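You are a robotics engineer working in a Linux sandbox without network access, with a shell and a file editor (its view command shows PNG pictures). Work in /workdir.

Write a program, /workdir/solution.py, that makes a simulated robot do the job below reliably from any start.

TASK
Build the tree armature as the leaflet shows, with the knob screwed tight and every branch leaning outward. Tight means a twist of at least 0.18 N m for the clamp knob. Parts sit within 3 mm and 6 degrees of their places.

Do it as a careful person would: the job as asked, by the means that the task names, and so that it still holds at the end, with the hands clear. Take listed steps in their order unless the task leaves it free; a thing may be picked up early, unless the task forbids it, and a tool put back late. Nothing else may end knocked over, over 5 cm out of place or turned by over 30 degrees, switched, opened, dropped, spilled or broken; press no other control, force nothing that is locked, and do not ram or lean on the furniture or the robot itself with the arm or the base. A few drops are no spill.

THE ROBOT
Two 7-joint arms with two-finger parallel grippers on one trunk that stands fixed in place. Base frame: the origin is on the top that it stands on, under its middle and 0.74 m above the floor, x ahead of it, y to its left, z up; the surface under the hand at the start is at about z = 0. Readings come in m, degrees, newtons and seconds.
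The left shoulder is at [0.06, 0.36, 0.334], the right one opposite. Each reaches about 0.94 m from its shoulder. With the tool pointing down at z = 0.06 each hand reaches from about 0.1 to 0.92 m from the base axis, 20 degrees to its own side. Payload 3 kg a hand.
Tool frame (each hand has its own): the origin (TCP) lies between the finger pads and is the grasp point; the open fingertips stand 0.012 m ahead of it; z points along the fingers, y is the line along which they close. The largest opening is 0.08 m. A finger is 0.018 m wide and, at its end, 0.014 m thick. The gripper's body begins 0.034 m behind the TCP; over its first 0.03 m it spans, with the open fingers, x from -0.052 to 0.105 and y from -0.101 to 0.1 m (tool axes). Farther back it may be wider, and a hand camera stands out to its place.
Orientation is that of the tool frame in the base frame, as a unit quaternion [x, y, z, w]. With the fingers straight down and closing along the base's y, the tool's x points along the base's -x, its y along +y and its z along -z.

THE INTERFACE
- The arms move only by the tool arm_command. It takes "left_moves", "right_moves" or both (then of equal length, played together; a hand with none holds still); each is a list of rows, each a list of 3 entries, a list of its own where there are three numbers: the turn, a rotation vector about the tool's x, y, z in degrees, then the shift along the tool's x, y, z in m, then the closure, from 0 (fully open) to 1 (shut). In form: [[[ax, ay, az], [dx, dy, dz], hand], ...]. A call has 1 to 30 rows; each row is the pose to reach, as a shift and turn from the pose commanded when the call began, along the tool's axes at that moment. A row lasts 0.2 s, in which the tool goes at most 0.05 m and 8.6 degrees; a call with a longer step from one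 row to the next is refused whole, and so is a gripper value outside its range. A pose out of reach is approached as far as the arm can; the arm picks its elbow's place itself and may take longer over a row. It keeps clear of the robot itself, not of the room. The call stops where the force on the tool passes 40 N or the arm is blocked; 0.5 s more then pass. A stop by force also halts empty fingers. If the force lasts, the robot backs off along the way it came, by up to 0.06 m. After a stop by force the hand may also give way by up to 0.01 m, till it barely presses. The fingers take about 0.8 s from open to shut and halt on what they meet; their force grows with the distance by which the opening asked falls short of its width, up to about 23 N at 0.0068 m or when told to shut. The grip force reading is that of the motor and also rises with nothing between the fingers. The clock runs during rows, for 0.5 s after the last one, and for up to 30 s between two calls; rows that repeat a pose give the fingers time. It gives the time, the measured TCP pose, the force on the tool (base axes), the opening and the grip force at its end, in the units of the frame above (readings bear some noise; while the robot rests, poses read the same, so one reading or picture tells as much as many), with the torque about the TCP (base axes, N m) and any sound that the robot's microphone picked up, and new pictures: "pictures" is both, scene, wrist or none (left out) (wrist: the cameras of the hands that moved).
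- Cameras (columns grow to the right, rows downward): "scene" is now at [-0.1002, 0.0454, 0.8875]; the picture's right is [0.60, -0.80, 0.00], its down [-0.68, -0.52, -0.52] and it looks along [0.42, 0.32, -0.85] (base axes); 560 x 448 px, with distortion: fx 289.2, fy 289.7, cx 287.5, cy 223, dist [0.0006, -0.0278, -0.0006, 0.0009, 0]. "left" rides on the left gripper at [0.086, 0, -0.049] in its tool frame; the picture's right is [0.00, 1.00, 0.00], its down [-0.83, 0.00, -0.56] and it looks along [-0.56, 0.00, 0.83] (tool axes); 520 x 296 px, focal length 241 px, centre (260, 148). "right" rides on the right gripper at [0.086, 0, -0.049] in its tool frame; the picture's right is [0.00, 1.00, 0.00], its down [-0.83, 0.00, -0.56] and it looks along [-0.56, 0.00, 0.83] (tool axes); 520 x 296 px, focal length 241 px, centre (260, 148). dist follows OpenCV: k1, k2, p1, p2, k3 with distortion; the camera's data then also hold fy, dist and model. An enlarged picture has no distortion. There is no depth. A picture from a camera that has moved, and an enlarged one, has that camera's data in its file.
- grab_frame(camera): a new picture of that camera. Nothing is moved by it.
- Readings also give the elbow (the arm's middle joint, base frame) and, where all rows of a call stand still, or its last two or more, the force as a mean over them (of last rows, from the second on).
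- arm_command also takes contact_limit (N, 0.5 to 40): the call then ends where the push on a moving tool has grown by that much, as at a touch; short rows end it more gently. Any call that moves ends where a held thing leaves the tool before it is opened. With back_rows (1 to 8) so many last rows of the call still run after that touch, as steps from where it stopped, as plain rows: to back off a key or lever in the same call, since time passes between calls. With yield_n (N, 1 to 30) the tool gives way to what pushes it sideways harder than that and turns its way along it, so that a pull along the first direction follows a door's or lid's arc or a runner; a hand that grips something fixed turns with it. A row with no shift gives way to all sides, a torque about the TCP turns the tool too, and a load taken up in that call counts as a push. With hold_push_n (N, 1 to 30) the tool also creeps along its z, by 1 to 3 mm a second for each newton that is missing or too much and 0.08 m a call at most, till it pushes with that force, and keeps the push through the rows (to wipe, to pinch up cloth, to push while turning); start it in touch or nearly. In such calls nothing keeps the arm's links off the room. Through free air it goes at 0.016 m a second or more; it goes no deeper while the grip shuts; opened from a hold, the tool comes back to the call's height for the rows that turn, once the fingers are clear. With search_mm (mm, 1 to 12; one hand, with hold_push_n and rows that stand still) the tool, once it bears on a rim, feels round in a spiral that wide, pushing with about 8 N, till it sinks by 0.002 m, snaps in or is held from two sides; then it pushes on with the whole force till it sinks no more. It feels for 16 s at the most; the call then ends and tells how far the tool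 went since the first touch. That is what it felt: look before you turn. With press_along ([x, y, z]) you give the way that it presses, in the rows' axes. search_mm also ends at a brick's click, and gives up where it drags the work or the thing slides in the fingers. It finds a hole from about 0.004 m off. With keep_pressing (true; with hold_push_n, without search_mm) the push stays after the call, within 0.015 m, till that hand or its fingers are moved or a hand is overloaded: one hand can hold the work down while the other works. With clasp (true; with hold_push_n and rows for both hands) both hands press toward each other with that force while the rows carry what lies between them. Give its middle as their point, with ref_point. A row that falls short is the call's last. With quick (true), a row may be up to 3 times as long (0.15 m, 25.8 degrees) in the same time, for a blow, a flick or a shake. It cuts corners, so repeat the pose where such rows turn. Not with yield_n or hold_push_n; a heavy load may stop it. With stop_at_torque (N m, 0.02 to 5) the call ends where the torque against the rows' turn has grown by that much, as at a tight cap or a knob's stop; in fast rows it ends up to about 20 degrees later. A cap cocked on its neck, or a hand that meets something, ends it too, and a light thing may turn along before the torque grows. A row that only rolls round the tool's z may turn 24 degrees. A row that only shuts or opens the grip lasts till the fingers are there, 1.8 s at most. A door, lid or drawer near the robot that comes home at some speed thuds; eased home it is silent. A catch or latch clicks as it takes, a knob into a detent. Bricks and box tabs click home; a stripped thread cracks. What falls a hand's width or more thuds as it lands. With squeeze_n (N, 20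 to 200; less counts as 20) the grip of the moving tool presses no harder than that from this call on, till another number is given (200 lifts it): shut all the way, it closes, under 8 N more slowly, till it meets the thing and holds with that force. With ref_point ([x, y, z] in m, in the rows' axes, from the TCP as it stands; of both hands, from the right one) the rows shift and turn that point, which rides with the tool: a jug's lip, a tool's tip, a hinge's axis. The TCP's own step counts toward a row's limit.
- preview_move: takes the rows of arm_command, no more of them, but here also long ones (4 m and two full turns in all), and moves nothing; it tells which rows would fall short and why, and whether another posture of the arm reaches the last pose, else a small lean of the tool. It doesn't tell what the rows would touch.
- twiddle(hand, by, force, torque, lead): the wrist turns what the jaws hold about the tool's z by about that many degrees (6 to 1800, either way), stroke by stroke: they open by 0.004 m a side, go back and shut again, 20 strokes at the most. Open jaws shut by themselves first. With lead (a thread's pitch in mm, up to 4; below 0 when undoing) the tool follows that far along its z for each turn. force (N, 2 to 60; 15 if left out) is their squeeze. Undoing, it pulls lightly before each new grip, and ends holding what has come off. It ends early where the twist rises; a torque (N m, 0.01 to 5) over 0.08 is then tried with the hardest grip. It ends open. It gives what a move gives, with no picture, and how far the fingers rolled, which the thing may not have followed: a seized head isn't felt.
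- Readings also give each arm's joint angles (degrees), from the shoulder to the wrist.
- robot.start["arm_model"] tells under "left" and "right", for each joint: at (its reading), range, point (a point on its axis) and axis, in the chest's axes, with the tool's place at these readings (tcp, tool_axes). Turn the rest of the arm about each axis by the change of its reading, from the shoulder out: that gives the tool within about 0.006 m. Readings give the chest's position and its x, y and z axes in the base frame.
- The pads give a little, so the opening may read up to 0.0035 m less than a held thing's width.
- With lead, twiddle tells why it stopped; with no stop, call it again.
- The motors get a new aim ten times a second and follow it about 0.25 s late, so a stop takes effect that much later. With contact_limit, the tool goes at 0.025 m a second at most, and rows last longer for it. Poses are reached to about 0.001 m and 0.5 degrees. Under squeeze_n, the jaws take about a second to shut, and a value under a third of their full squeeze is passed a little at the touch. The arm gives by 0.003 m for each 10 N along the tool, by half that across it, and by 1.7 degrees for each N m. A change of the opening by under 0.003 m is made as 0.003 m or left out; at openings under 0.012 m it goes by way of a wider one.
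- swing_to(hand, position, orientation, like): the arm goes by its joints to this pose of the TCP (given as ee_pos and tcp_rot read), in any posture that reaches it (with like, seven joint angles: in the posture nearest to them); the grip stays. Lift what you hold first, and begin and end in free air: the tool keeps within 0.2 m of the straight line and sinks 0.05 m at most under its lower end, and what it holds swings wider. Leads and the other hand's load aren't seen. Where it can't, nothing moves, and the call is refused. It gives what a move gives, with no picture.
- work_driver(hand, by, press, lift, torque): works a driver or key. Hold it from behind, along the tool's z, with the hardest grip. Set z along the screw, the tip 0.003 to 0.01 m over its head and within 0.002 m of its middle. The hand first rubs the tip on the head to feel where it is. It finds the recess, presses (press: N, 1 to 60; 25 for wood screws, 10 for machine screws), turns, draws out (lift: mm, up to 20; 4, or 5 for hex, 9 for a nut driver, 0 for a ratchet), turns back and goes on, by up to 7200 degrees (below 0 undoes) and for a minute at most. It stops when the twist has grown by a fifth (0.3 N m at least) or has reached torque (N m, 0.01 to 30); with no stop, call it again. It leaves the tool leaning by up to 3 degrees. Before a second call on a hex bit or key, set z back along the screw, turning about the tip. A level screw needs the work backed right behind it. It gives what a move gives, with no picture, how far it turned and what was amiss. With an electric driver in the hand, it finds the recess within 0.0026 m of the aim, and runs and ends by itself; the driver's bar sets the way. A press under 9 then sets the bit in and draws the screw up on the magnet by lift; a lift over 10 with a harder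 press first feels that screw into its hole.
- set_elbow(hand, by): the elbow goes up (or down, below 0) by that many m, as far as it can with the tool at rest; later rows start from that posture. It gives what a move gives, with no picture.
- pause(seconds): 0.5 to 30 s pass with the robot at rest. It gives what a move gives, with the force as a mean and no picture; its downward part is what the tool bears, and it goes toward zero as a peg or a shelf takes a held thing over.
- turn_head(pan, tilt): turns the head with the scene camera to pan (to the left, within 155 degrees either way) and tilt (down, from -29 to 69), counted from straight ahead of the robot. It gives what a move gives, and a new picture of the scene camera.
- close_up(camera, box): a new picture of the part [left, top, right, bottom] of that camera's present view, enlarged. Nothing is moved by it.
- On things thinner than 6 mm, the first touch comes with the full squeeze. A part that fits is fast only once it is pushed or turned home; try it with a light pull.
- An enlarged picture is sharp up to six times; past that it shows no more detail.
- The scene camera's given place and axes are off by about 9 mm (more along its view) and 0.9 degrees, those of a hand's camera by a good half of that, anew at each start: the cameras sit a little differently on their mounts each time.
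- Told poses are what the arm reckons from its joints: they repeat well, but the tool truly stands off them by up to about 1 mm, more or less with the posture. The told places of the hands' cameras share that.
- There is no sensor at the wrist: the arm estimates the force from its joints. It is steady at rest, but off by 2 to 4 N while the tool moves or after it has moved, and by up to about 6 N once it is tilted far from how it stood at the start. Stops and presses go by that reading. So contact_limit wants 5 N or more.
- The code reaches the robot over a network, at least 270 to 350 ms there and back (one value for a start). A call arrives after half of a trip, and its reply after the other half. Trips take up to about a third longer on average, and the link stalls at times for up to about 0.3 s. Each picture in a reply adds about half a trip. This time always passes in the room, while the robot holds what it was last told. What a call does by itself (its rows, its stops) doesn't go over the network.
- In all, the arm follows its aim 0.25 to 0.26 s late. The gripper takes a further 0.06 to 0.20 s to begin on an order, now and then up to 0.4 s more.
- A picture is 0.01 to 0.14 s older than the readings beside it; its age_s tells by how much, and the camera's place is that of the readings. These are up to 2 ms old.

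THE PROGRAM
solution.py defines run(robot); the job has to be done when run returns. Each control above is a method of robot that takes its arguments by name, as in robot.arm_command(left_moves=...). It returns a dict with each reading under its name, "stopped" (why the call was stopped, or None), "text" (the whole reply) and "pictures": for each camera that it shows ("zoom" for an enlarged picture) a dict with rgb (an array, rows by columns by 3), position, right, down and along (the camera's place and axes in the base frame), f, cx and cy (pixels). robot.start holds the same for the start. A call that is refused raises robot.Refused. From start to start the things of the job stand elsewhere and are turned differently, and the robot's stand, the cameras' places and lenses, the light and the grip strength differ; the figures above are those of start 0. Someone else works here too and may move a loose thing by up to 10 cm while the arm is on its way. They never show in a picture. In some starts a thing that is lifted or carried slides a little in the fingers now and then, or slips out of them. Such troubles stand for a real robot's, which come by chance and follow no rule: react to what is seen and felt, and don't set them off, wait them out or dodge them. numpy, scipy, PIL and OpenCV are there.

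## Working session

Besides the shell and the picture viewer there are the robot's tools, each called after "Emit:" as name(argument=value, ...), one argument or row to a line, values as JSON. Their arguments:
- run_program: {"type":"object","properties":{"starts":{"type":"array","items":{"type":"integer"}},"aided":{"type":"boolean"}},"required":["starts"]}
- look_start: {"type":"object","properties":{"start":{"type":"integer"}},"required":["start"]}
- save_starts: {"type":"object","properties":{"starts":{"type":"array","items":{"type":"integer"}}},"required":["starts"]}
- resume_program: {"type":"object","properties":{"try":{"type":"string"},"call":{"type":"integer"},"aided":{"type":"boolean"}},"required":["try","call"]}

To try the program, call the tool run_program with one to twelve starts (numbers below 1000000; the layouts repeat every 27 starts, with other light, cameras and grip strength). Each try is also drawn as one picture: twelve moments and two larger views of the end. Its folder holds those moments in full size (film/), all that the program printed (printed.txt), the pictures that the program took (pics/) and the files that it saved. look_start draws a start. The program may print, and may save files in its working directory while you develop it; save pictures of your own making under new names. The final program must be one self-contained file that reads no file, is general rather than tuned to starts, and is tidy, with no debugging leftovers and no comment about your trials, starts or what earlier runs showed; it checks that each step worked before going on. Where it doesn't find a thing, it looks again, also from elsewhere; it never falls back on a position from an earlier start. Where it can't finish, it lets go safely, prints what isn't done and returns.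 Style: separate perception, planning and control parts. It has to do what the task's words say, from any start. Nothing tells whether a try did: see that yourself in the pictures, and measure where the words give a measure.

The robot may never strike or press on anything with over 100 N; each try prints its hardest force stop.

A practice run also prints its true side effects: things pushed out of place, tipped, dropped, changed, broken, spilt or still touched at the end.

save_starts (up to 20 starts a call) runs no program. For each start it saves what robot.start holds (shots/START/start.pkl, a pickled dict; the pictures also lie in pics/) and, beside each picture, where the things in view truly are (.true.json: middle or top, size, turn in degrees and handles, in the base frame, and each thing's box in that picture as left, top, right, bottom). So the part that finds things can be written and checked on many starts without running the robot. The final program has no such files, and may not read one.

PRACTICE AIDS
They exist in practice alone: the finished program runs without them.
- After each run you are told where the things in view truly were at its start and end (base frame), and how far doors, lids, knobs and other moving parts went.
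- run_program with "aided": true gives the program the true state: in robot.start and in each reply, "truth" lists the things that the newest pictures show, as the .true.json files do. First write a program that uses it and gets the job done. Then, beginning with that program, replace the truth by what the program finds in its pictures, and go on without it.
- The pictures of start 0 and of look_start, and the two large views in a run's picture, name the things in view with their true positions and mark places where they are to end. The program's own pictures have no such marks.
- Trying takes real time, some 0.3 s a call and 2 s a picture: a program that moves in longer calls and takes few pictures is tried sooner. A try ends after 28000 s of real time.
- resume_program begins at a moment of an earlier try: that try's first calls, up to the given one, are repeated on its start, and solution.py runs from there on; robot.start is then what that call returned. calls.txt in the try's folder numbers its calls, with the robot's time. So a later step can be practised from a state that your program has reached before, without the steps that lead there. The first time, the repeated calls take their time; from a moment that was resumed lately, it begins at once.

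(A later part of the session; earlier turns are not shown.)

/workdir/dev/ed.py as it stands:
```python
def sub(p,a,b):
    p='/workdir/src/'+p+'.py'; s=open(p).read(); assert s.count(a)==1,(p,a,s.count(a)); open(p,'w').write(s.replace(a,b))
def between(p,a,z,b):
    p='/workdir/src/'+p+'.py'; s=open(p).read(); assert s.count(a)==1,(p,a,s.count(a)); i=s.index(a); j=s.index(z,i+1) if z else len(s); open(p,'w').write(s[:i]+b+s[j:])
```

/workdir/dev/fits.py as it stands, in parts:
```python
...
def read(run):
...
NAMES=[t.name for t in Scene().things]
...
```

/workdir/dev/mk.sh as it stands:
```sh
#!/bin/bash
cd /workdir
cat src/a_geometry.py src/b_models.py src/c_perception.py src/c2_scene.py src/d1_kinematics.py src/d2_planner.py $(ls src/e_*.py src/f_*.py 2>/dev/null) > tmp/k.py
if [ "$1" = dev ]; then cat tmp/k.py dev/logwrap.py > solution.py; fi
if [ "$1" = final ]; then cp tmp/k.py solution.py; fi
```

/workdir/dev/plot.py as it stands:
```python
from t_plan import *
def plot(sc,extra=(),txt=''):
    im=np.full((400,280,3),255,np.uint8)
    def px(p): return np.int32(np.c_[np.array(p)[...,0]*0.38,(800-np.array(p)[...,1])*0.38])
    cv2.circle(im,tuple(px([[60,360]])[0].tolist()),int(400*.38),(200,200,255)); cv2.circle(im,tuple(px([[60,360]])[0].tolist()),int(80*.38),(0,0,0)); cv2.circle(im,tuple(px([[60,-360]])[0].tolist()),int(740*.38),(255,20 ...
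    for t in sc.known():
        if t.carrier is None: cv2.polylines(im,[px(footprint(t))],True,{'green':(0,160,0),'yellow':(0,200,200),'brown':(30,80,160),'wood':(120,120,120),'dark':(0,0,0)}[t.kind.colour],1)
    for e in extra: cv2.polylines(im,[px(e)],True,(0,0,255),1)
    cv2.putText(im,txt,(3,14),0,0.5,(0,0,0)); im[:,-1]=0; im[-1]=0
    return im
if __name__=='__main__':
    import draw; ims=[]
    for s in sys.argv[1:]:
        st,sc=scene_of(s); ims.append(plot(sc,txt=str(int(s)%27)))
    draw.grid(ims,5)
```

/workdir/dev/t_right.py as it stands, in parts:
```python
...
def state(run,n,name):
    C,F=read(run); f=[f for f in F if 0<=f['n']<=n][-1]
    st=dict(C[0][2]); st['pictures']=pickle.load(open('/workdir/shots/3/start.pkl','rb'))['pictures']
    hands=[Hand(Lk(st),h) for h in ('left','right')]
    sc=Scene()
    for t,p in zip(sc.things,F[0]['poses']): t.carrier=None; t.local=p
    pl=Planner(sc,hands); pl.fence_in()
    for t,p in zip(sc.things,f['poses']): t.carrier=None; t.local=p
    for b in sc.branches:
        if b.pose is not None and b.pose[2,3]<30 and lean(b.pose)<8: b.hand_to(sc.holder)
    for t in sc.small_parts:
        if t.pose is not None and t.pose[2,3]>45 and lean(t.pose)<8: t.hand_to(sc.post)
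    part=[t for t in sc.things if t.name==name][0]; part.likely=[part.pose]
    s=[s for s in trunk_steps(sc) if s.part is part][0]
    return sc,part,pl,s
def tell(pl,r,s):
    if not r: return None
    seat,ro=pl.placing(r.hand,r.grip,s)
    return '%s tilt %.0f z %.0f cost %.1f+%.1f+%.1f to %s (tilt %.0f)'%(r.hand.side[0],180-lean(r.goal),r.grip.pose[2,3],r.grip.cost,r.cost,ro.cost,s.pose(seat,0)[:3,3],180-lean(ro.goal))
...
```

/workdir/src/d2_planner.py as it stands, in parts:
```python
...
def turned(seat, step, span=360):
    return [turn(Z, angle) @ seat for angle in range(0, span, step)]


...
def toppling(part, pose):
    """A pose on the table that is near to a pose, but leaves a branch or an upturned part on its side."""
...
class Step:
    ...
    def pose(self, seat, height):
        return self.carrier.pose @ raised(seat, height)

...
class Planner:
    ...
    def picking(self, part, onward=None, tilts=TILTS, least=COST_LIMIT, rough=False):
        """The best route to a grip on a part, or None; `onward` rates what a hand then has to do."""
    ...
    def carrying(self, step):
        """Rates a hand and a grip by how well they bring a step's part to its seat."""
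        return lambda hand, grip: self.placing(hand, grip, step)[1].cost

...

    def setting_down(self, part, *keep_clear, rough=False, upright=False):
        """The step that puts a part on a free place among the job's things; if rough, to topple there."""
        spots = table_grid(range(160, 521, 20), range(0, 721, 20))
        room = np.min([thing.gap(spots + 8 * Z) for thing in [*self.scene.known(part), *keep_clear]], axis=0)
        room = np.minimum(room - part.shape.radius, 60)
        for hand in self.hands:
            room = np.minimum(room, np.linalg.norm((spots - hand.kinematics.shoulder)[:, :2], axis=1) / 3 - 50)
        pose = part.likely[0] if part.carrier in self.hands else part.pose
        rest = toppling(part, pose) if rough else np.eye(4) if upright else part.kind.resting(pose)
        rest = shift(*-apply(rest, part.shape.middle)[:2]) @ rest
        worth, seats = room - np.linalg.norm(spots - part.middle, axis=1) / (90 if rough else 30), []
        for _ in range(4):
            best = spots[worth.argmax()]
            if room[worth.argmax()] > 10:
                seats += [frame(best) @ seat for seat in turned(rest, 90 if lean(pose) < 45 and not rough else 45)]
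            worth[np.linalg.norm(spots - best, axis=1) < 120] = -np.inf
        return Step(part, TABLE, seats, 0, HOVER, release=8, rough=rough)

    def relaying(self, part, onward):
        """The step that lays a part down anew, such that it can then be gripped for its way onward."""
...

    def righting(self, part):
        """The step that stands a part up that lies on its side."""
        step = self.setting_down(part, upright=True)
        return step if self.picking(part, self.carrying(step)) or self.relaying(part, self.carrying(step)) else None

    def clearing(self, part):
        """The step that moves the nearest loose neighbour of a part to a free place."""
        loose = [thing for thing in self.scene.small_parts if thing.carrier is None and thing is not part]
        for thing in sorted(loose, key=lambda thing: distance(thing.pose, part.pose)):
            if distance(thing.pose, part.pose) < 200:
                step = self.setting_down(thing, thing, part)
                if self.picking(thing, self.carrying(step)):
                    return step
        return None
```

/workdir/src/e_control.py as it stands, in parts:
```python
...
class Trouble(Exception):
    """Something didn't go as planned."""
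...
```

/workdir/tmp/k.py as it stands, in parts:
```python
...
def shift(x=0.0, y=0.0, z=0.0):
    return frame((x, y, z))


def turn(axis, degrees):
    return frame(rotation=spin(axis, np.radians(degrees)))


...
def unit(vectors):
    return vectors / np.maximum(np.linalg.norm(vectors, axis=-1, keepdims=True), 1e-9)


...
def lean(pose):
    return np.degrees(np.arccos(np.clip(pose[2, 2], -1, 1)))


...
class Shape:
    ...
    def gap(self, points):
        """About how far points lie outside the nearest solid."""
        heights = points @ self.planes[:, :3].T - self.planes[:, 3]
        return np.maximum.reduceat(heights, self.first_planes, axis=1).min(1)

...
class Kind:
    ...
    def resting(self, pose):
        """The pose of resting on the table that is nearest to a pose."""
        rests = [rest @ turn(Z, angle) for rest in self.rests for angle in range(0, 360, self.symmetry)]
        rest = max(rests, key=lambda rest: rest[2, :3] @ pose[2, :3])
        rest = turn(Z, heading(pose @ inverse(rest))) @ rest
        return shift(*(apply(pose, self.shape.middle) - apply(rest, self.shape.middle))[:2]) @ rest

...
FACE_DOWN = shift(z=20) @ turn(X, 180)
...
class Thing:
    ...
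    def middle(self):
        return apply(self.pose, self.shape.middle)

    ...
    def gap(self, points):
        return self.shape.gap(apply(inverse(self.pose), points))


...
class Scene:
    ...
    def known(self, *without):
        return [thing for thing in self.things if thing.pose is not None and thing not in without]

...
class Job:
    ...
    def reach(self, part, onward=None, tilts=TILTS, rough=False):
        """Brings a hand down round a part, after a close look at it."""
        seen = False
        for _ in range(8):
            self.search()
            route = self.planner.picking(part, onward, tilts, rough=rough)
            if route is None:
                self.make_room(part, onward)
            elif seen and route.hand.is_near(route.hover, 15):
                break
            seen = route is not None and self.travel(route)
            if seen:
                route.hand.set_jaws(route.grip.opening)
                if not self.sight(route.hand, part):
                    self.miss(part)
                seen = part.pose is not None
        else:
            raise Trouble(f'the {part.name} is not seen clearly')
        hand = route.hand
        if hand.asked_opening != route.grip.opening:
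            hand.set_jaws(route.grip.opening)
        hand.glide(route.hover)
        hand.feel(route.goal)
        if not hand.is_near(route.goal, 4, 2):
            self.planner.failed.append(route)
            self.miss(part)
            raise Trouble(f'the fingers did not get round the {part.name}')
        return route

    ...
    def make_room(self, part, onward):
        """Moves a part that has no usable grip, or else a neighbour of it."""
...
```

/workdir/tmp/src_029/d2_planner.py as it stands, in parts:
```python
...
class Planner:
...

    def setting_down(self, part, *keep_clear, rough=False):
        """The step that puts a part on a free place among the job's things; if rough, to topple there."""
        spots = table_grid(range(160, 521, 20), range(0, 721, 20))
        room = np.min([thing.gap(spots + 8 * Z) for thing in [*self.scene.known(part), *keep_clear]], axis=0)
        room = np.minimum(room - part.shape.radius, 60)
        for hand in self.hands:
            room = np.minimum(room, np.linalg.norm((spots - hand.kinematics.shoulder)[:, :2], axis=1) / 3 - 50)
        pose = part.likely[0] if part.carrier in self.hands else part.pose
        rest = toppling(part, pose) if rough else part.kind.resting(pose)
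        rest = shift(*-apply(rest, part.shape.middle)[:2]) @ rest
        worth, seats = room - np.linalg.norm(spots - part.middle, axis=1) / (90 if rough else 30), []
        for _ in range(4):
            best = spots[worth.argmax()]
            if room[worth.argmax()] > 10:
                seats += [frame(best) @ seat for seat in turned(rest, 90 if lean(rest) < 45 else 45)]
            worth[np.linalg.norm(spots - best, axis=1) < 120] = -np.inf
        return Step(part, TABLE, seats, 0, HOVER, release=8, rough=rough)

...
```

```bash
cd /workdir; cat src/c2_scene.py; grep -n "def hollowness" -A48 src/c_perception.py
```

```text
def best_fit(view, kind, guess, slack, others, pivot=None):
    """Fits a loose thing; where its outline hides its turn, every turn is tried."""
    pivot = frame(apply(guess, kind.shape.middle)) if pivot is None else pivot
    if (kind not in RINGS and kind is not SPACER) or lean(guess) > 45:
        return fit([view], kind.shape, guess, slack, others, pivot)
    slack = np.r_[slack[:5], 6]
    matches = [fit([view], kind.shape, guess @ turn(Z, angle), slack, others, pivot) for angle in range(0, 90, 15)]
    return max(matches, key=lambda match: match.support)


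def sightings_of(views, thing, slack, others, most):
    """Fits a thing in the views that show it best, and gives the sightings and their support."""
    def merit(view):
        shown = len(visible_samples(view, thing.shape, thing.pose, others)[0])
        return shown * view.scale(thing.middle) * unit(view.pose[:3, 3] - thing.middle)[2]

    merits = np.array([merit(view) for view in views])
    chosen = [views[i] for i in np.argsort(-merits)[:most] if merits[i] > 0.2 * merits.max()]
    sightings = [(view, thing, best_fit(view, thing.kind, thing.pose, slack, others)) for view in chosen]
    sightings.sort(key=lambda sighting: -sighting[2].support)
    support = np.mean([match.support for _, _, match in sightings[:2]] or 0)
    return [s for s in sightings if s[2].support > 0.4 and distance(s[2].pose, sightings[0][2].pose) < 25], support


class Scene:
    """The things of the job, and where they are believed to be. What is `put_off` is not looked for."""

    def __init__(self):
        self.board, self.holder = Thing('board', BOARD), Thing('holder', HOLDER)
        self.leaflet, self.spacer, self.knob = Thing('leaflet', LEAFLET), Thing('spacer', SPACER), Thing('knob', KNOB)
        self.rings = [Thing(f'{size} ring', kind) for size, kind in zip(('large', 'medium', 'small'), RINGS)]
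        self.lower_hub, self.upper_hub = Thing('four-way hub', FOUR_WAY_HUB), Thing('two-way hub', TWO_WAY_HUB)
        self.post = Thing('post', POST, self.holder, shift(116.3, -8.5, 5))
        slots = [slot @ shift(y=-0.5) @ turn(Z, 90) @ turn(Y, 3) for slot in SLOTS]
        self.long_branches = [Thing('long branch', LONG_BRANCH, self.holder, slot) for slot in slots[:4]]
        self.short_branches = [Thing('short branch', SHORT_BRANCH, self.holder, slot) for slot in slots[4:]]
        self.small_parts = [*self.rings, self.lower_hub, self.upper_hub, self.spacer, self.knob]
        self.branches = self.long_branches + self.short_branches
        self.things = [self.board, self.leaflet, self.holder, *self.small_parts, self.post, *self.branches]
        self.put_off = set()

    def known(self, *without):
        return [thing for thing in self.things if thing.pose is not None and thing not in without]

    def missing(self):
        return [thing for thing in self.things if thing.local is None and thing not in self.put_off]

    def free(self, carrier, seats, part):
        """Those of a carrier's seats that no other part has taken."""
        taken = [thing.local for thing in self.known(part) if thing.carrier is carrier]
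        return [seat for seat in seats if all(distance(seat, other) > 5 for other in taken)]

    def group(self, base):
        """A thing with all that it carries: the members, and their joint shape."""
        members, shape = [thing for thing in self.things if thing.rides_on(base)], Shape()
        for member in members:
            shape.join(member.shape, inverse(base.pose) @ member.pose)
        return members, shape

    def identify(self, views, thing, least, error=3, most=4):
        """Finds a missing thing on the table, apart from the known ones. Gives its sightings, if any."""
        best, best_worth, others = [], 0, self.known(thing)
        free = [(score, pose) for score, pose in spot(views, thing.kind, others, 12)
                if all(other.gap([pose[:3, 3] + 8 * Z])[0] > 6 for other in others)]
        for score, pose in free[:4]:
            if score + 1 > best_worth:
                thing.pose = pose
                sightings, support = sightings_of(views, thing, error * ON_TABLE, self.known(thing), most)
                if support > least and score + support > best_worth:
                    best, best_worth = sightings, score + support
        thing.pose = best[0][2].pose if best else None
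        if best and any(other.carrier is thing for other in self.things):
            self.orient(views, thing)
            best, _ = sightings_of(views, thing, ON_TABLE, self.known(thing), most)
        return best

    def orient(self, views, base):
        """Tells by what a thing carries which way round it stands."""
        members, shape = self.group(base)
        matches = [fit(views, shape, pose, (6, 2, 0, 0, 0, 1), self.known(*members), pose)
                   for pose in (base.pose @ turn(Z, angle) for angle in range(0, 360, base.kind.symmetry))]
        base.pose = max(matches, key=lambda match: match.support).pose

    def doubt(self, views, part, pose):
        """What speaks against a fallen part's pose: its colour, its place, or that it was missed there."""
        others, kind = self.known(part), part.kind
        inside, outline = apply(pose, kind.inside), apply(pose, part.shape.samples[:, 0])
        coloured = np.sort([view.sample(view.colour(kind.colour), inside[None]).mean() for view in views])
        sunken = np.min([other.gap(inside) for other in others if other is not self.post], axis=0) < -1
        floating = min(outline[:, 2].min(), *(other.gap(outline).min() for other in others))
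        strayed = np.linalg.norm((pose - part.missed_at[0])[:2, 3])
        return (0.4 * max(0.7 - coloured[-2:].mean(), 0) + 0.4 * sunken.mean() + max(strayed - 200, 0) / 2000
                + max(floating - 3, -outline[:, 2].min() - 2, 0) / 40 + 0.04 * (kind.settled(pose) is None)
                + 0.08 * min(sum(distance(pose, missed) < 8 for missed in part.missed_at), 2))

    def weigh(self, views, part, guess):
        """The best pose of a fallen part round a guess, after its worth."""
        rated = [(match.support * (match.count > 0.4 * len(part.shape.samples)) - self.doubt(views, part, match.pose),
                  match.pose) for match in free_fits(views, part.kind, guess, self.known(part))]
        return max(rated, key=first)

    def recover(self, views, part, least):
        """Finds a part that has fallen or been moved, however and on whatever it lies."""
        others, kind, near = self.known(part), part.kind, part.missed_at[0][:3, 3]
        guesses = part.likely + part.missed_at
        for rest, ground in itertools.product(kind.rests, (0, 22)):
            guesses += [pose for _, pose in spot_outline(views, kind.shape, raised(rest, ground), near, others)]
        if part in self.small_parts:
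            guesses += [pose @ turn(Z, angle) @ rest
                        for _, pose in spot(views, kind, others, 2) for angle in (0, 45) for rest in kind.rests]
        else:
            guesses += spot_rod(views, kind, near, others)
        rated = sorted((self.weigh(views, part, pose) for pose in guesses), key=first)
        rated += [self.weigh(views, part, pose) for _, pose in rated[-3:]]
        best, pose = max(rated, key=first)
        if best > least:
            part.pose, part.views = pose, list(views)
            part.likely = [pose for worth, pose in sorted(rated, key=first)[-8:] if worth > best - 0.2]

    def reconsider(self, view, part):
        """Weighs the likely poses of a fallen part again, with one more view."""
        part.views.append(view)
        rivals = [pose for pose in part.likely if np.linalg.norm(apply(pose, part.shape.middle) - part.middle) < 30]
        _, part.pose = max((self.weigh(part.views, part, pose) for pose in [part.pose, *rivals]), key=first)

    def calibrate(self, views):
        """Finds all things in views from all round, and corrects the cameras' mounts by them."""
        for camera in {view.camera for view in views}:
            camera.white = table_colour([view for view in views if view.camera is camera])
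        sightings = self.identify(views, self.board, 0.4, error=6, most=8)
        if sightings:
            adjust(sightings, [self.board])
            sightings, _ = sightings_of(views, self.board, 2 * ON_TABLE, [], 8)
        sightings += self.find(views, 0.4)
        sure = [sighting for sighting in sightings if sighting[1] is not self.leaflet]
        if sure:
            adjust(sure, self.known())

    def find(self, views, least):
        """Looks for the missing things, and gives the sightings of those that stand as at first."""
        sightings = []
        for thing in self.missing():
            if not thing.missed_at or thing in (self.board, self.holder):
                sightings += self.identify(views, thing, least)
            elif len(views) > 2:
                self.recover(views, thing, least)
        return sightings

    def shows(self, view, thing):
        return len(visible_samples(view, thing.shape, thing.pose, self.known(thing))[0]) >= 30

    def refit(self, view, thing, slack, pivot=None, whole=False):
        """Corrects a thing's pose from a view, and tells whether the view bears it out."""
        members, shape = self.group(thing) if whole else ([thing], thing.shape)
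        others, best, least = self.known(*members), None, 0
        for widening in (1, 2, 4):
            if thing is thing.root and not whole:
                match = best_fit(view, thing.kind, thing.pose, widening * slack, others, pivot)
            else:
                match = fit([view], shape, thing.pose, widening * slack, others, pivot)
            if match.support > SURE and match.support - 0.08 * widening > least:
                best, least = match.pose, match.support - 0.08 * widening
            if least > 0.65:
                break
        if best is not None:
            thing.pose = best
        return best is not None

    def verify(self, view, thing):
        """Refits a thing with the freedom that its way of standing leaves it.

        The fit of a seated thing begins within the play of its seat, lest errors add up.
        """
        if thing.carrier is None:
            return self.verify_loose(view, thing)
        thing.local = thing.seat @ nudge(np.clip(difference(thing.seat, thing.local), -PLAY, PLAY))
        if thing is self.post:
            return self.refit(view, thing, POST_SLACK, thing.pose @ shift(z=20), whole=True)
        seen = self.refit(view, thing, SEATED_SLACK)
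        return seen and (thing.kind not in HUBS or hollowness(view, thing.shape, thing.pose, self.known(thing)) >= 0)

    def verify_loose(self, view, thing):
        if thing.views:
            self.reconsider(view, thing)
        settled = thing.kind.settled(thing.pose)
        if settled is not None:
            thing.pose = settled
        slack = SEATED_SLACK if settled is None else STANDING_SLACK
        seen = self.refit(view, thing, slack, whole=thing is self.holder)
        if seen and thing.views and thing.kind in HUBS:
            thing.pose = true_face(thing.views, thing.shape, thing.pose, self.known(thing))
        return seen
205:def hollowness(view, shape, pose, others):
206-    """How plainly a view shows the open sockets of a hub in this pose; below zero if it shows closed ends."""
207-    points, directions = visible_samples(view, shape, pose, others)
208-    mouths = (points[:, 2] > 18) & (np.hypot(*points[:, :2].T) > 15) & (shape.gap(points - 10 * Z) < -2)
209-    if not mouths.any():
210-        return 0
211-    support = edge_equations(view, pose, (points[mouths], directions[mouths]), pose, 1)[2]
212-    facing = unit(view.pose[:3, 3] - pose[:3, 3]) @ pose[:3, 2]
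213-    return (support - 0.4).sum() * (facing * view.scale(pose[:3, 3])) ** 2
214-
215-
216-def true_face(views, shape, pose, others):
217-    """A hub's pose, or the upturned one with the same outline, whichever its sockets bear out."""
218-    return max(pose, pose @ FACE_DOWN, key=lambda way: sum(hollowness(view, shape, way, others) for view in views))
219-
220-
221-def coarse_search(view, pose, samples, pivot, slack):
222-    """The nudge, within the slack, that lays the most samples on edges of their direction."""
223-    every = 1 + len(samples[0]) // 160
224-    pixels, normals, motion = linearise(view, pose, (samples[0][::every], samples[1][::every]), pivot)
225-    _, sizes, ways = np.linalg.svd((motion * slack).reshape(-1, 6) / np.sqrt(len(pixels)), full_matrices=False)
226-    cell = max(1.5, np.prod(5 * np.maximum(sizes[:3], 1)) ** (1 / 3) / 19)
227-    ticks = [np.arange(-int(2.5 * s / cell), int(2.5 * s / cell) + 1) * cell / max(s, 1e-6) for s in sizes[:3]]
228-    grid = np.stack(np.meshgrid(*ticks), -1).reshape(-1, 3)
229-    grid = grid[(grid ** 2).sum(1) < 7.5]
230-    steps = grid @ ways[:3] * slack
231-    moved = (pixels + (steps @ motion.reshape(-1, 6).T).reshape(len(steps), -1, 2)).round().astype(int)
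232-    moved = np.clip(moved, 0, view.size - 1)
233-    maps = view.edges
234-    if cell > 2:
235-        maps = np.array([cv2.GaussianBlur(m, (0, 0), 0.4 * cell) for m in maps])
236-    scores = maps[edge_channel(normals), moved[..., 1], moved[..., 0]].mean(1) * (1 - 0.015 * (grid ** 2).sum(1))
237-    return steps[scores.argmax()], cell
238-
239-
240-class Match:
241-    """A fitted pose, the share of its edge samples that the picture bears out, and their number."""
242-
243-    def __init__(self, pose, support=0.0, count=0):
244-        self.pose, self.support, self.count = pose, support, count
245-
246-
247-def fit(views, shape, guess, slack, others=(), pivot=None):
248-    """Fits a shape to pictures. The slack is the guess's likely error in the pivot's axes."""
249-    pivot = frame(guess[:3, 3]) if pivot is None else pivot
250-    slack = np.maximum(slack, 1e-3)
251-    local, total = inverse(pivot) @ guess, np.zeros(6)
252-    for spread in (None, 2.0, 1.5, 1.2, 1.0, 1.0):
253-        moved = pivot @ nudge(total)
```

```bash
cd /workdir/dev; cat draw.py | head -30; python fits.py 029_start226:331,337 2>&1 | tail -1; python fits.py 029_start226:331:337 029_start227:439:446; ls -t /workdir/tmp/*.png | head -3
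```

```text
import cv2, numpy as np
def base(view,s=1.5):
    im=np.exp(view.image)-10; im=im/np.percentile(im,97)
    return cv2.resize(np.uint8(255*np.clip(im[:,:,::-1],0,1)**0.7),None,fx=s,fy=s,interpolation=cv2.INTER_CUBIC)
def dots(im,k,view,shape,pose,others=(),s=1.5,col=(0,255,0)):
    P,D=k.visible_samples(view,shape,pose,others)
    if not len(P): return
    pix,nr,_=k.linearise(view,pose,(P,D),pose); sc=view.scale(k.apply(pose,P.mean(0)))
    off,st=k.nearest_edges(view,pix,nr,max(1,0.25*sc),max(4,1.8*sc)); ok=(st>0.35)&(np.abs(off)<0.8+0.15*sc)
    for u,o in zip(pix,ok): cv2.circle(im,tuple(int(a) for a in((u+0.5)*s-0.5)*16),15,col if o else (0,0,255),-1,cv2.LINE_AA,4)
def grid(ims,cols,out='/workdir/tmp/m.png'):
    ims=list(ims)
    while len(ims)%cols: ims.append(ims[0]*0)
    cv2.imwrite(out,np.vstack([np.hstack(ims[i:i+cols]) for i in range(0,len(ims),cols)]))
ValueError: invalid literal for int() with base 10: '331,337'
/workdir/tmp/m.png
/workdir/tmp/s24c.png
/workdir/tmp/s24b.png
```

View /workdir/tmp/m.png

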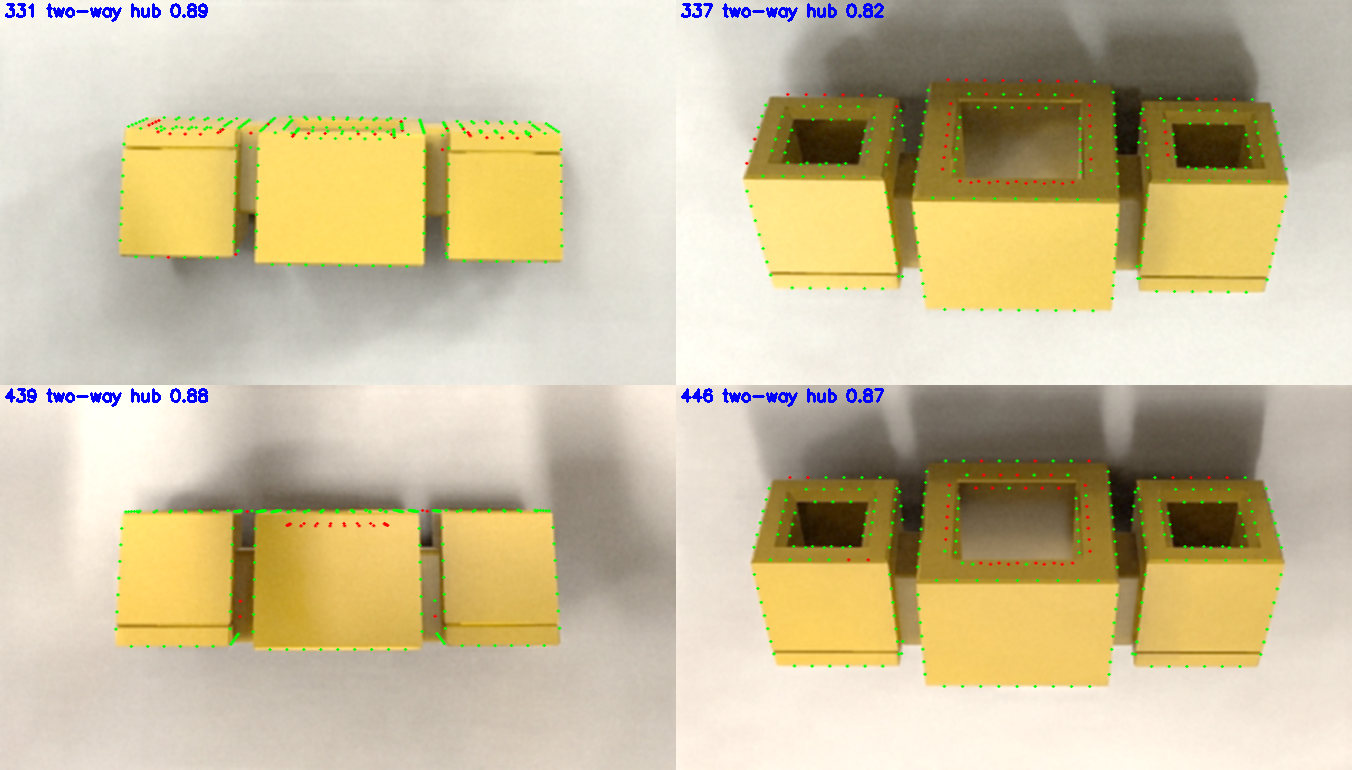

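```bash
cd /workdir/dev; sed -i "s/    part=\[t for t in sc.things if t.name==name\]\[0\]; part.likely=\[part.pose\]/    part=[t for t in sc.things if t.name==name][0]; part.pose=part.kind.resting([f for f in F if 0<=f['n']<=n and NAMES[f['thing']]==name][-1]['result']); part.likely=[part.pose]/" t_right.py; (python t_right.py "029_start226:387:two-way hub" &  python t_right.py "029_start227:446:two-way hub"; wait)
```

```text
029_start227 446 [280.1 623.1  13. ] 90.0 board [371.5 145.6] fence (np.float64(-154.0295095051818), np.float64(749.8382976594853))
 direct l tilt 42 z 10 cost 7.1+1.5+0.6 to [371.5 144.8 147.4] (tilt 48) 0s
029_start226 387 [260.7 622.3  13. ] 90.0 board [387.  137.9] fence (np.float64(-105.59965851154409), np.float64(717.2468396456118))
 direct l tilt 42 z 10 cost 7.1+5.9+1.9 to [387.5 138.7 146.8] (tilt 48) 1s
 right None False 30s
 relay [269.  635.7  13. ] 3s
 right None False 41s
 relay [279.5 610.   13. ] 2s
```

```bash
cd /workdir/dev; cat > t_r2.py <<'E'
from t_right import *
run,n,name=sys.argv[1].split(':'); sc,part,pl,s=state(run,int(n),name)
C,F=read(run)
for f in F:
    if NAMES[f['thing']]==name and (f['n']>int(n)-60 or f['n']<0) and f['result'] is not None and f.get('recover',f['n'])<=int(n)+10: print(f['n'],f.get('recover'),'before',None if f['poses'][f['thing']] is None else f['poses'][f['thing']][:3,2],'after',f['result'][:3,2],f['result'][:3,3])
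for flip in (0,1):
    if flip: part.pose=part.pose@FACE_DOWN
    t0=time.time(); print(part.pose[:3,2],' direct',tell(pl,pl.picking(part,pl.carrying(s)),s),'%.0fs'%(time.time()-t0),flush=True)
    t0=time.time(); x=pl.relaying(part,pl.carrying(s)); print(' relay',x and x.seats[0][:3,3],'%.0fs'%(time.time()-t0),flush=True)
E
python t_r2.py "029_start226:337:two-way hub"
```

```text
282 None before [0. 0. 1.] after [-0.  0.  1.] [400.2 -29.7  -0.3]
299 None before [0. 0. 1.] after [-0.  0.  1.] [199.9  60.2   0.2]
-1 325 before None after [0.4 0.9 0. ] [256.9 613.5  12.2]
331 None before [-0.4 -0.9  0. ] after [-0.4 -0.9 -0. ] [265.  631.4  12.8]
337 None before [0.4 0.9 0. ] after [ 0.4  0.9 -0. ] [256.5 613.   12.8]
[0.4 0.9 0. ]  direct l tilt 42 z 10 cost 7.1+5.7+1.9 to [387.5 138.7 146.8] (tilt 48) 1s
 relay [269.  635.7  13. ] 3s
[-0.4 -0.9 -0. ]  direct None 0s
 relay [251.  644.3  13. ] 3s
```

```bash
cd /workdir/dev; python - <<'E'
from ed import *
sub('d2_planner', "def setting_down(self, part, *keep_clear, rough=False, upright=False):", "def setting_down(self, part, *keep_clear, rough=False):")
sub('d2_planner', "rest = toppling(part, pose) if rough else np.eye(4) if upright else part.kind.resting(pose)", "rest = toppling(part, pose) if rough else part.kind.resting(pose)")
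sub('d2_planner', "turned(rest, 90 if lean(pose) < 45 and not rough else 45)", "turned(rest, 90 if lean(rest) < 45 else 45)")
between('d2_planner', "    def righting(self, part):", "    def clearing(self, part):", "")
sub('c_perception', "    facing = unit(view.pose[:3, 3] - pose[:3, 3]) @ pose[:3, 2]\n", "    facing = max(unit(view.pose[:3, 3] - pose[:3, 3]) @ pose[:3, 2] - 0.3, 0)\n")
sub('f_job', """            if route is None:
                self.make_room(part, onward)
""", """            if route is None and seen:
                raise Trouble(f'the {part.name} lies otherwise than it seemed')
            if route is None:
                self.make_room(part, onward)
""")
E
./mk.sh; cat > t_r3.py <<'E'
from t_right import *
rng=np.random.default_rng(int(sys.argv[2]))
run,n,name=sys.argv[1].split(':'); sc,part,pl,s=state(run,int(n),name)
rest=part.kind.rests[1]; k=0
while k<14:
    at=rng.uniform((200,-60),(480,680)); part.pose=shift(*at)@turn(Z,rng.uniform(0,360))@rest
    if min(t.gap(part.corners).min() for t in sc.known(part))<8: continue
    k+=1; t0=time.time(); r=pl.picking(part,pl.carrying(s)); x=None
    if not r: x=pl.relaying(part,pl.carrying(s))
    print(part.middle.round(),part.pose[:2,2],'direct' if r else 'relay' if x else 'FAIL','%.0fs'%(time.time()-t0),flush=True)
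E
(python t_r3.py "029_start226:337:two-way hub" 1 > ../tmp/o1 &  python t_r3.py "029_start227:446:two-way hub" 2 > ../tmp/o2; wait); cat ../tmp/o1 ../tmp/o2; ls t_hollow*
```

```text
[429. 252.  13.] [-0.3  1. ] direct 1s
[205. 507.  13.] [-0.2  1. ] direct 0s
[302. 527.  13.] [0.9 0.3] direct 0s
[247. 134.  13.] [-1. -0.] relay 3s
[277. 289.  13.] [-0.1 -1. ] direct 1s
[467. 486.  13.] [-0.3  1. ] FAIL 0s
[214. 341.  13.] [0.3 1. ] FAIL 0s
[209. 409.  13.] [-0.8 -0.6] relay 2s
[333. 318.  13.] [-1. -0.] relay 5s
[232. 551.  13.] [-0.9  0.4] direct 1s
[246.  -6.  13.] [-0.8 -0.6] direct 1s
[269. -49.  13.] [-0.8  0.6] direct 1s
[251. 410.  13.] [-0.9 -0.3] relay 3s
[445. 261.  13.] [-0.5  0.8] direct 0s
[216. 385.  13.] [-1.   0.1] relay 3s
[262. -18.  13.] [1.  0.2] direct 1s
[392. 350.  13.] [ 0.8 -0.6] direct 1s
[368. 660.  13.] [-0.9  0.4] direct 0s
[333. 598.  13.] [-1.  -0.2] direct 0s
[291. 634.  13.] [0.2 1. ] direct 0s
[400.  11.  13.] [ 0.6 -0.8] relay 3s
[247. 599.  13.] [-0.9  0.4] direct 0s
[337. 373.  13.] [-0.8 -0.6] relay 4s
[316. 608.  13.] [-0.7  0.8] direct 0s
[423. 312.  13.] [-0.9  0.4] direct 1s
[305. 325.  13.] [ 1.  -0.2] direct 1s
[219. -28.  13.] [-1.   0.3] relay 6s
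[319. 599.  13.] [-0.9 -0.5] relay 3s
t_hollow.py
t_hollow2.py
```

```bash
cd /workdir/dev; cat t_hollow2.py | head -30; (timeout 400 python t_hollow2.py 2>&1 | tail -25 | cut -c1-250)
```

```text
from t_hollow import *
res={}
for run in sorted(glob.glob('/workdir/runs/02[0-8]_*/log.pkl'))[int(sys.argv[1])::2]:
    name=run.split('/')[-2]; C,F=read(name)
    for f in F:
        if f['n']>0 and 'hub' in NAMES[f['thing']] and not f['held'] and f['support']>0.55:
            sc,t,shape,others=setup(f); p=f['result']; V=view_of(C,f)
            h=hollowness(V,t.shape,p,others); withb=any(b.pose is not None and b.pose[2,3]>80 for b in sc.branches) or sc.knob.pose is not None and sc.knob.pose[2,3]>100
            key=(t.name,'late' if withb else 'seated' if p[2,3]>60 else 'loose')
            if lean(p)<30: res.setdefault(key,[]).append((round(float(h)),name[:3]+name[9:],f['n']))
for key,v in sorted(res.items()): v.sort(); print(key,len(v),v[:4],'median',v[len(v)//2][0])
Traceback (most recent call last):
  File "/workdir/dev/t_hollow2.py", line 3, in <module>
    for run in sorted(glob.glob('/workdir/runs/02[0-8]_*/log.pkl'))[int(sys.argv[1])::2]:
                                                                        ~~~~~~~~^^^
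IndexError: list index out of range
```

```bash
cd /workdir/dev; head -30 t_mock.py | cut -c1-200
```

```text
from plot import *
import k,draw
class Fake:
    class Refused(Exception): pass
    def __init__(s,st): s.start=dict(st); s.st=dict(st); s.n=0
    def put(s,h,p):
        s.st=dict(s.st); s.st[h+'_ee_pos']=list(p[:3,3]/1000); s.st[h+'_tcp_rot']=list(Rotation.from_matrix(p[:3,:3]).as_quat()); s.st['stopped']=None
    def arm_command(s,**kw):
        for h in('left','right'):
            if h+'_moves' in kw:
                r=kw[h+'_moves']; assert len(r)<=30 or print('rows',len(r)) is None
                s.put(h,tool(s.st,h)@nudge(np.r_[1000*np.array(r[-1][1]),r[-1][0]])); s.st[h+'_grip_width']=max(0.08*(1-r[-1][2]),s.w/1000 if r[-1][2]==1 else 0)
        return s.st
    def swing_to(s,hand,position,orientation,like):
        s.put(hand,frame(1000*np.array(position),Rotation.from_quat(orientation).as_matrix())); s.st[hand+'_joint angles']=like; s.sw=max(getattr(s,'sw',0),abs(like[2])); return s.st
    def preview_move(s,**kw): return dict(text="")
    def set_elbow(s,**kw): return s.st
    def twiddle(s,**kw): return dict(s.st,stopped='torque asked')
ims=[]
for s in sys.argv[1:]:
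    t0=time.time(); st,sc=scene_of(s); st['pictures']=pickle.load(open('/workdir/shots/3/start.pkl','rb'))['pictures']
    F=Fake(st); F.w=0; job=Job(F); job.scene.__dict__.update(sc.__dict__); job.survey=job.planner.fence_in
    k.Hand.look=lambda s,p=None:1; k.Scene.refit=lambda *a,**kw:True; k.Scene.shows=lambda *a:True
    out=[]; pl=job.planner
    def reach(part,*a,_f=job.reach,**kw):
        r=_f(part,*a,**kw); F.w=r.grip.width; out.append(" %s:%s%.0f%s/%.1f"%(part.name[:3],r.hand.side[0],180-lean(r.goal),"b" if r.grip.pose[0,0]<0 and "branch" in part.name else "",r.cost)); return
    def fetch(step,_f=job.fetch):
        h,seat=_f(step); out.append('>%.1f'%pl.placing(h,Grip(inverse(step.part.local),h.opening),step)[1].cost)
        if step.part.kind is POST: ims.append(plot(job.scene,txt=str(int(s)%27)))
        return h,seat
```

```bash
cd /workdir/dev; (timeout 500 python t_hollow2.py 0 > ../tmp/o1 2>&1 & timeout 500 python t_hollow2.py 1 > ../tmp/o2 2>&1; wait); cut -c1-220 ../tmp/o1 ../tmp/o2
```

```text
('four-way hub', 'late') 109 [(-17, '024148', 396), (11, '02060', 416), (27, '02063', 306), (35, '02060', 456)] median 105
('four-way hub', 'loose') 69 [(96, '026194', 248), (98, '024138', 49), (100, '024138', 218), (104, '02054', 49)] median 127
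('four-way hub', 'seated') 34 [(89, '024138', 235), (89, '024148', 192), (97, '02060', 209), (100, '024144', 210)] median 125
('two-way hub', 'late') 55 [(17, '024144', 515), (21, '024138', 559), (32, '025175', 565), (37, '025165', 552)] median 74
('two-way hub', 'loose') 87 [(62, '028221', 296), (65, '026194', 904), (69, '02065', 239), (70, '024144', 279)] median 86
('two-way hub', 'seated') 34 [(64, '02185', 301), (65, '024140', 332), (68, '024144', 296), (70, '02065', 256)] median 96
('four-way hub', 'late') 96 [(10, '02064', 355), (23, '026189', 552), (30, '02062', 298), (33, '02066', 387)] median 108
('four-way hub', 'loose') 88 [(92, '025162', 212), (93, '02188', 211), (93, '023116', 200), (96, '028220', 104)] median 131
('four-way hub', 'seated') 36 [(95, '023116', 217), (104, '02188', 228), (105, '025162', 229), (111, '023114', 251)] median 130
('two-way hub', 'late') 48 [(12, '02286', 660), (39, '023118', 565), (42, '02062', 448), (44, '023118', 573)] median 70
('two-way hub', 'loose') 47 [(58, '028216', 354), (64, '02188', 257), (72, '02062', 216), (79, '024143', 283)] median 98
('two-way hub', 'seated') 38 [(-37, '028222', 479), (-35, '028222', 481), (69, '028216', 371), (71, '028216', 373)] median 100
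```

```bash
cd /workdir/dev; (timeout 550 python t_mock.py 27 28 29 31 32 > ../tmp/o1 2>&1 & timeout 550 python t_mock.py 33 34 36 38 39 > ../tmp/o2 2>&1; wait); cut -c1-420 ../tmp/o1 ../tmp/o2 | tail -30
```

```text
                                                                ^^^^^^^^^
AttributeError: 'int' object has no attribute 'pose'
Traceback (most recent call last):
  File "/workdir/dev/t_mock.py", line 32, in <module>
    try: job.build()
         ~~~~~~~~~^^
  File "/workdir/tmp/k.py", line 2190, in build
    self.complete(step)
    ~~~~~~~~~~~~~^^^^^^
  File "/workdir/tmp/k.py", line 2157, in complete
    self.attempt(self.mount, step)
    ~~~~~~~~~~~~^^^^^^^^^^^^^^^^^^
  File "/workdir/tmp/k.py", line 1911, in attempt
    return action(*arguments)
  File "/workdir/tmp/k.py", line 2133, in mount
    if not (self.sight(hand, part) and step.is_done()):
            ~~~~~~~~~~^^^^^^^^^^^^
  File "/workdir/tmp/k.py", line 1959, in sight
    return scene.verify(view, thing)
           ~~~~~~~~~~~~^^^^^^^^^^^^^
  File "/workdir/tmp/k.py", line 1139, in verify
    return seen and (thing.kind not in HUBS or hollowness(view, thing.shape, thing.pose, self.known(thing)) >= 0)
                                               ~~~~~~~~~~^^^^^^^^^^^^^^^^^^^^^^^^^^^^^^^^^^^^^^^^^^^^^^^^^^
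  File "/workdir/tmp/k.py", line 669, in hollowness
    points, directions = visible_samples(view, shape, pose, others)
                         ~~~~~~~~~~~~~~~^^^^^^^^^^^^^^^^^^^^^^^^^^^
  File "/workdir/tmp/k.py", line 616, in visible_samples
    samples = shape.samples[shape.shown_to(apply(inverse(pose), view.pose[:3, 3]))]
                                                                ^^^^^^^^^
AttributeError: 'int' object has no attribute 'pose'
```

```bash
cd /workdir/dev; sed -i 's/k.Hand.look=lambda s,p=None:1;/k.Hand.look=lambda s,p=None:1; k.hollowness=lambda *a:1;/' t_mock.py; (timeout 550 python t_mock.py 27 28 29 31 32 > ../tmp/o1 2>&1 & timeout 550 python t_mock.py 33 34 36 38 39 > ../tmp/o2 2>&1; wait); cut -c1-420 ../tmp/o1 ../tmp/o2 | tail -30
```

```text
0 [371.9 128.8]  fou:l15/0.1>0.1 boa:l30/0.0 pos:l15/0.1>0.1 lar:r15/1.0>0.2 med:r30/1.0>0.3 sma:r15/1.8>0.2 fou:l0/0.3>0.1 spa:l42/0.3>0.4 two:r0/1.6>0.0 kno:l15/0.1>0.0 kno:l0/0.0 lon:l18b/2.3>0.1 lon:l3b/2.8>1.8 lon:l18b/2.1>0.1 lon:l3b/0.0>1.4 sho:l3b/2.0>1.2 sho:l18b/0.6>0.1 48s swivel 21
1 [410.8 255. ]  boa:r0/0.4 pos:l0/0.0>0.1 lar:l30/0.4>0.6 med:r30/0.6>0.7 sma:r0/0.1>0.1 fou:r0/0.0>0.1 spa:l42/0.4>0.2 two:l0/0.1>0.0 kno:l52/5.8>0.0 kno:r0/0.0 lon:l3b/3.3>0.0 lon:l18b/2.0>0.2 lon:l3b/2.8>0.0 lon:l12b/0.6>1.1 sho:l3b/2.0>0.3 sho:l18b/0.0>0.1 41s swivel 21
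2 [414.3 186.9]  fou:r0/0.1>0.2 boa:r0/0.5 pos:l0/0.1>0.0 lar:r30/1.5>0.3 med:l0/0.2>0.1 sma:r15/0.1>0.2 fou:l0/0.2>0.2 spa:l30/1.0>0.3 two:r0/0.0>0.0 kno:l52/0.4>0.0 kno:l0/0.0 lon:l3b/3.4>0.0 lon:l3b/2.9>1.0 lon:l18b/2.0>0.3 lon:l3b/0.1>1.5 sho:l3b/3.4>0.9 sho:l18b/0.1>0.1 44s swivel 29
4 [373.4 125. ]  fou:l15/0.3>0.2 boa:r0/0.0 pos:l15/0.0>0.1 lar:r30/0.2>0.1 med:r15/0.9>0.2 sma:r15/4.2>0.2 fou:l15/0.2>0.3 spa:l15/0.3>0.3 two:r0/0.2>0.0 kno:l52/0.6>0.0 kno:l0/0.0 lon:l18b/2.1>0.1 lon:l12b/1.1>2.9 lon:l18b/2.0>0.1 lon:l3b/0.0>0.7 sho:l3b/2.0>2.5 sho:l3b/0.2>1.4 48s swivel 20
5 [403.9 253. ]  sma:r0/0.1>0.2 fou:l15/0.1>0.1 boa:l15/0.6 pos:l0/0.2>0.2 lar:r0/0.1>0.1 med:l15/0.2>0.2 sma:l0/0.0>0.3 fou:l0/0.3>0.3 spa:l30/2.2>0.2 two:r0/0.3>0.0 kno:l15/0.2>0.0 kno:l0/0.0 lon:l18b/2.1>0.1 lon:l12b/1.0>2.5 lon:l18b/2.2>0.1 lon:l12b/0.4>1.2 sho:l3b/1.9>1.0 sho:l18b/0.2>0.1 39s swivel 35
6 [395.2 157. ]  fou:r0/0.0>0.0 boa:r0/0.1 pos:l15/0.1>0.2 lar:r30/0.5>0.2 med:l0/0.4>0.1 sma:r15/0.2>0.2 fou:r0/0.0>0.1 spa:l30/0.4>0.8 two:l0/0.2>0.0 kno:l15/0.4>0.0 kno:l0/0.0 lon:l18b/2.0>0.2 lon:l18b/2.1>0.4 lon:l3b/2.6>0.0 lon:l12b/0.5>0.5 sho:l3b/2.0>0.2 sho:l18b/0.1>0.1 50s swivel 29
7 [402.5 193.4]  fou:r0/0.0>0.4 boa:r0/0.4 pos:l0/0.1>0.0 lar:l30/0.2>0.4 med:r0/0.2>0.1 sma:r15/0.2>0.1 fou:l0/0.2>0.1 spa:l42/0.1>0.3 two:l0/0.0>0.0 kno:l30/1.0>0.2 kno:l0/0.0 lon:l18b/2.6>0.2 lon:l12b/1.2>2.0 lon:l3b/2.7>0.0 lon:l3b/0.1>2.2 sho:l3b/2.1>0.9 sho:l18b/0.1>0.1 53s swivel 44
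9 [422.8 253.7]  boa:r0/0.1 pos:l0/0.3>0.0 lar:l30/0.2>0.5 med:r30/0.7>0.6 sma:r0/0.3>0.1 fou:r0/0.1>0.1 spa:l30/0.5>0.6 two:r0/0.1>0.0 kno:l52/1.3>0.0 kno:r0/0.0 lon:l18b/2.7>0.2 lon:l18b/2.0>0.4 lon:l3b/2.6>0.0 lon:l12b/0.6>0.7 sho:l3b/2.0>0.2 sho:l18b/0.8>0.1 43s swivel 29
11 [373.6 144.3]  fou:l15/0.0>0.1 boa:r0/0.1 pos:l15/0.1>0.1 lar:r30/0.6>0.1 med:r15/0.1>0.1 sma:r15/0.2>0.2 fou:l15/0.1>0.3 spa:l42/0.6>0.7 two:l0/0.3>0.0 kno:l30/0.2>0.2 kno:l0/0.0 lon:l18b/2.0>0.1 lon:l12b/1.1>3.1 lon:l18b/2.0>0.3 lon:l3b/0.7>1.5 sho:l3b/2.0>1.7 sho:l18b/0.2>0.1 50s swivel 43
12 [350.6 111.1]  sma:l30/0.3>0.1 fou:l15/0.1>0.1 boa:l30/0.1 pos:l15/0.0>0.1 lar:r15/0.5>0.2 med:r30/1.0>0.1 sma:l0/0.4>0.1 fou:l15/0.1>0.3 spa:l30/0.8>0.3 two:r0/0.9>0.2 kno:l15/0.1>0.0 kno:l0/0.0 lon:l18b/2.7>0.3 lon:l3b/2.6>1.4 lon:l18b/2.0>0.3 lon:l12b/0.4>0.6 sho:l3b/1.9>0.7 sho:l18b/0.1>0.1 55s swivel 34
```

```bash
cd /workdir; dev/mk.sh dev; rm -rf tmp/src_030; cp -r src tmp/src_030; python -c "import ast;ast.parse(open('solution.py').read())"; awk 'length>120' tmp/k.py | wc -l
```

```text
0
```

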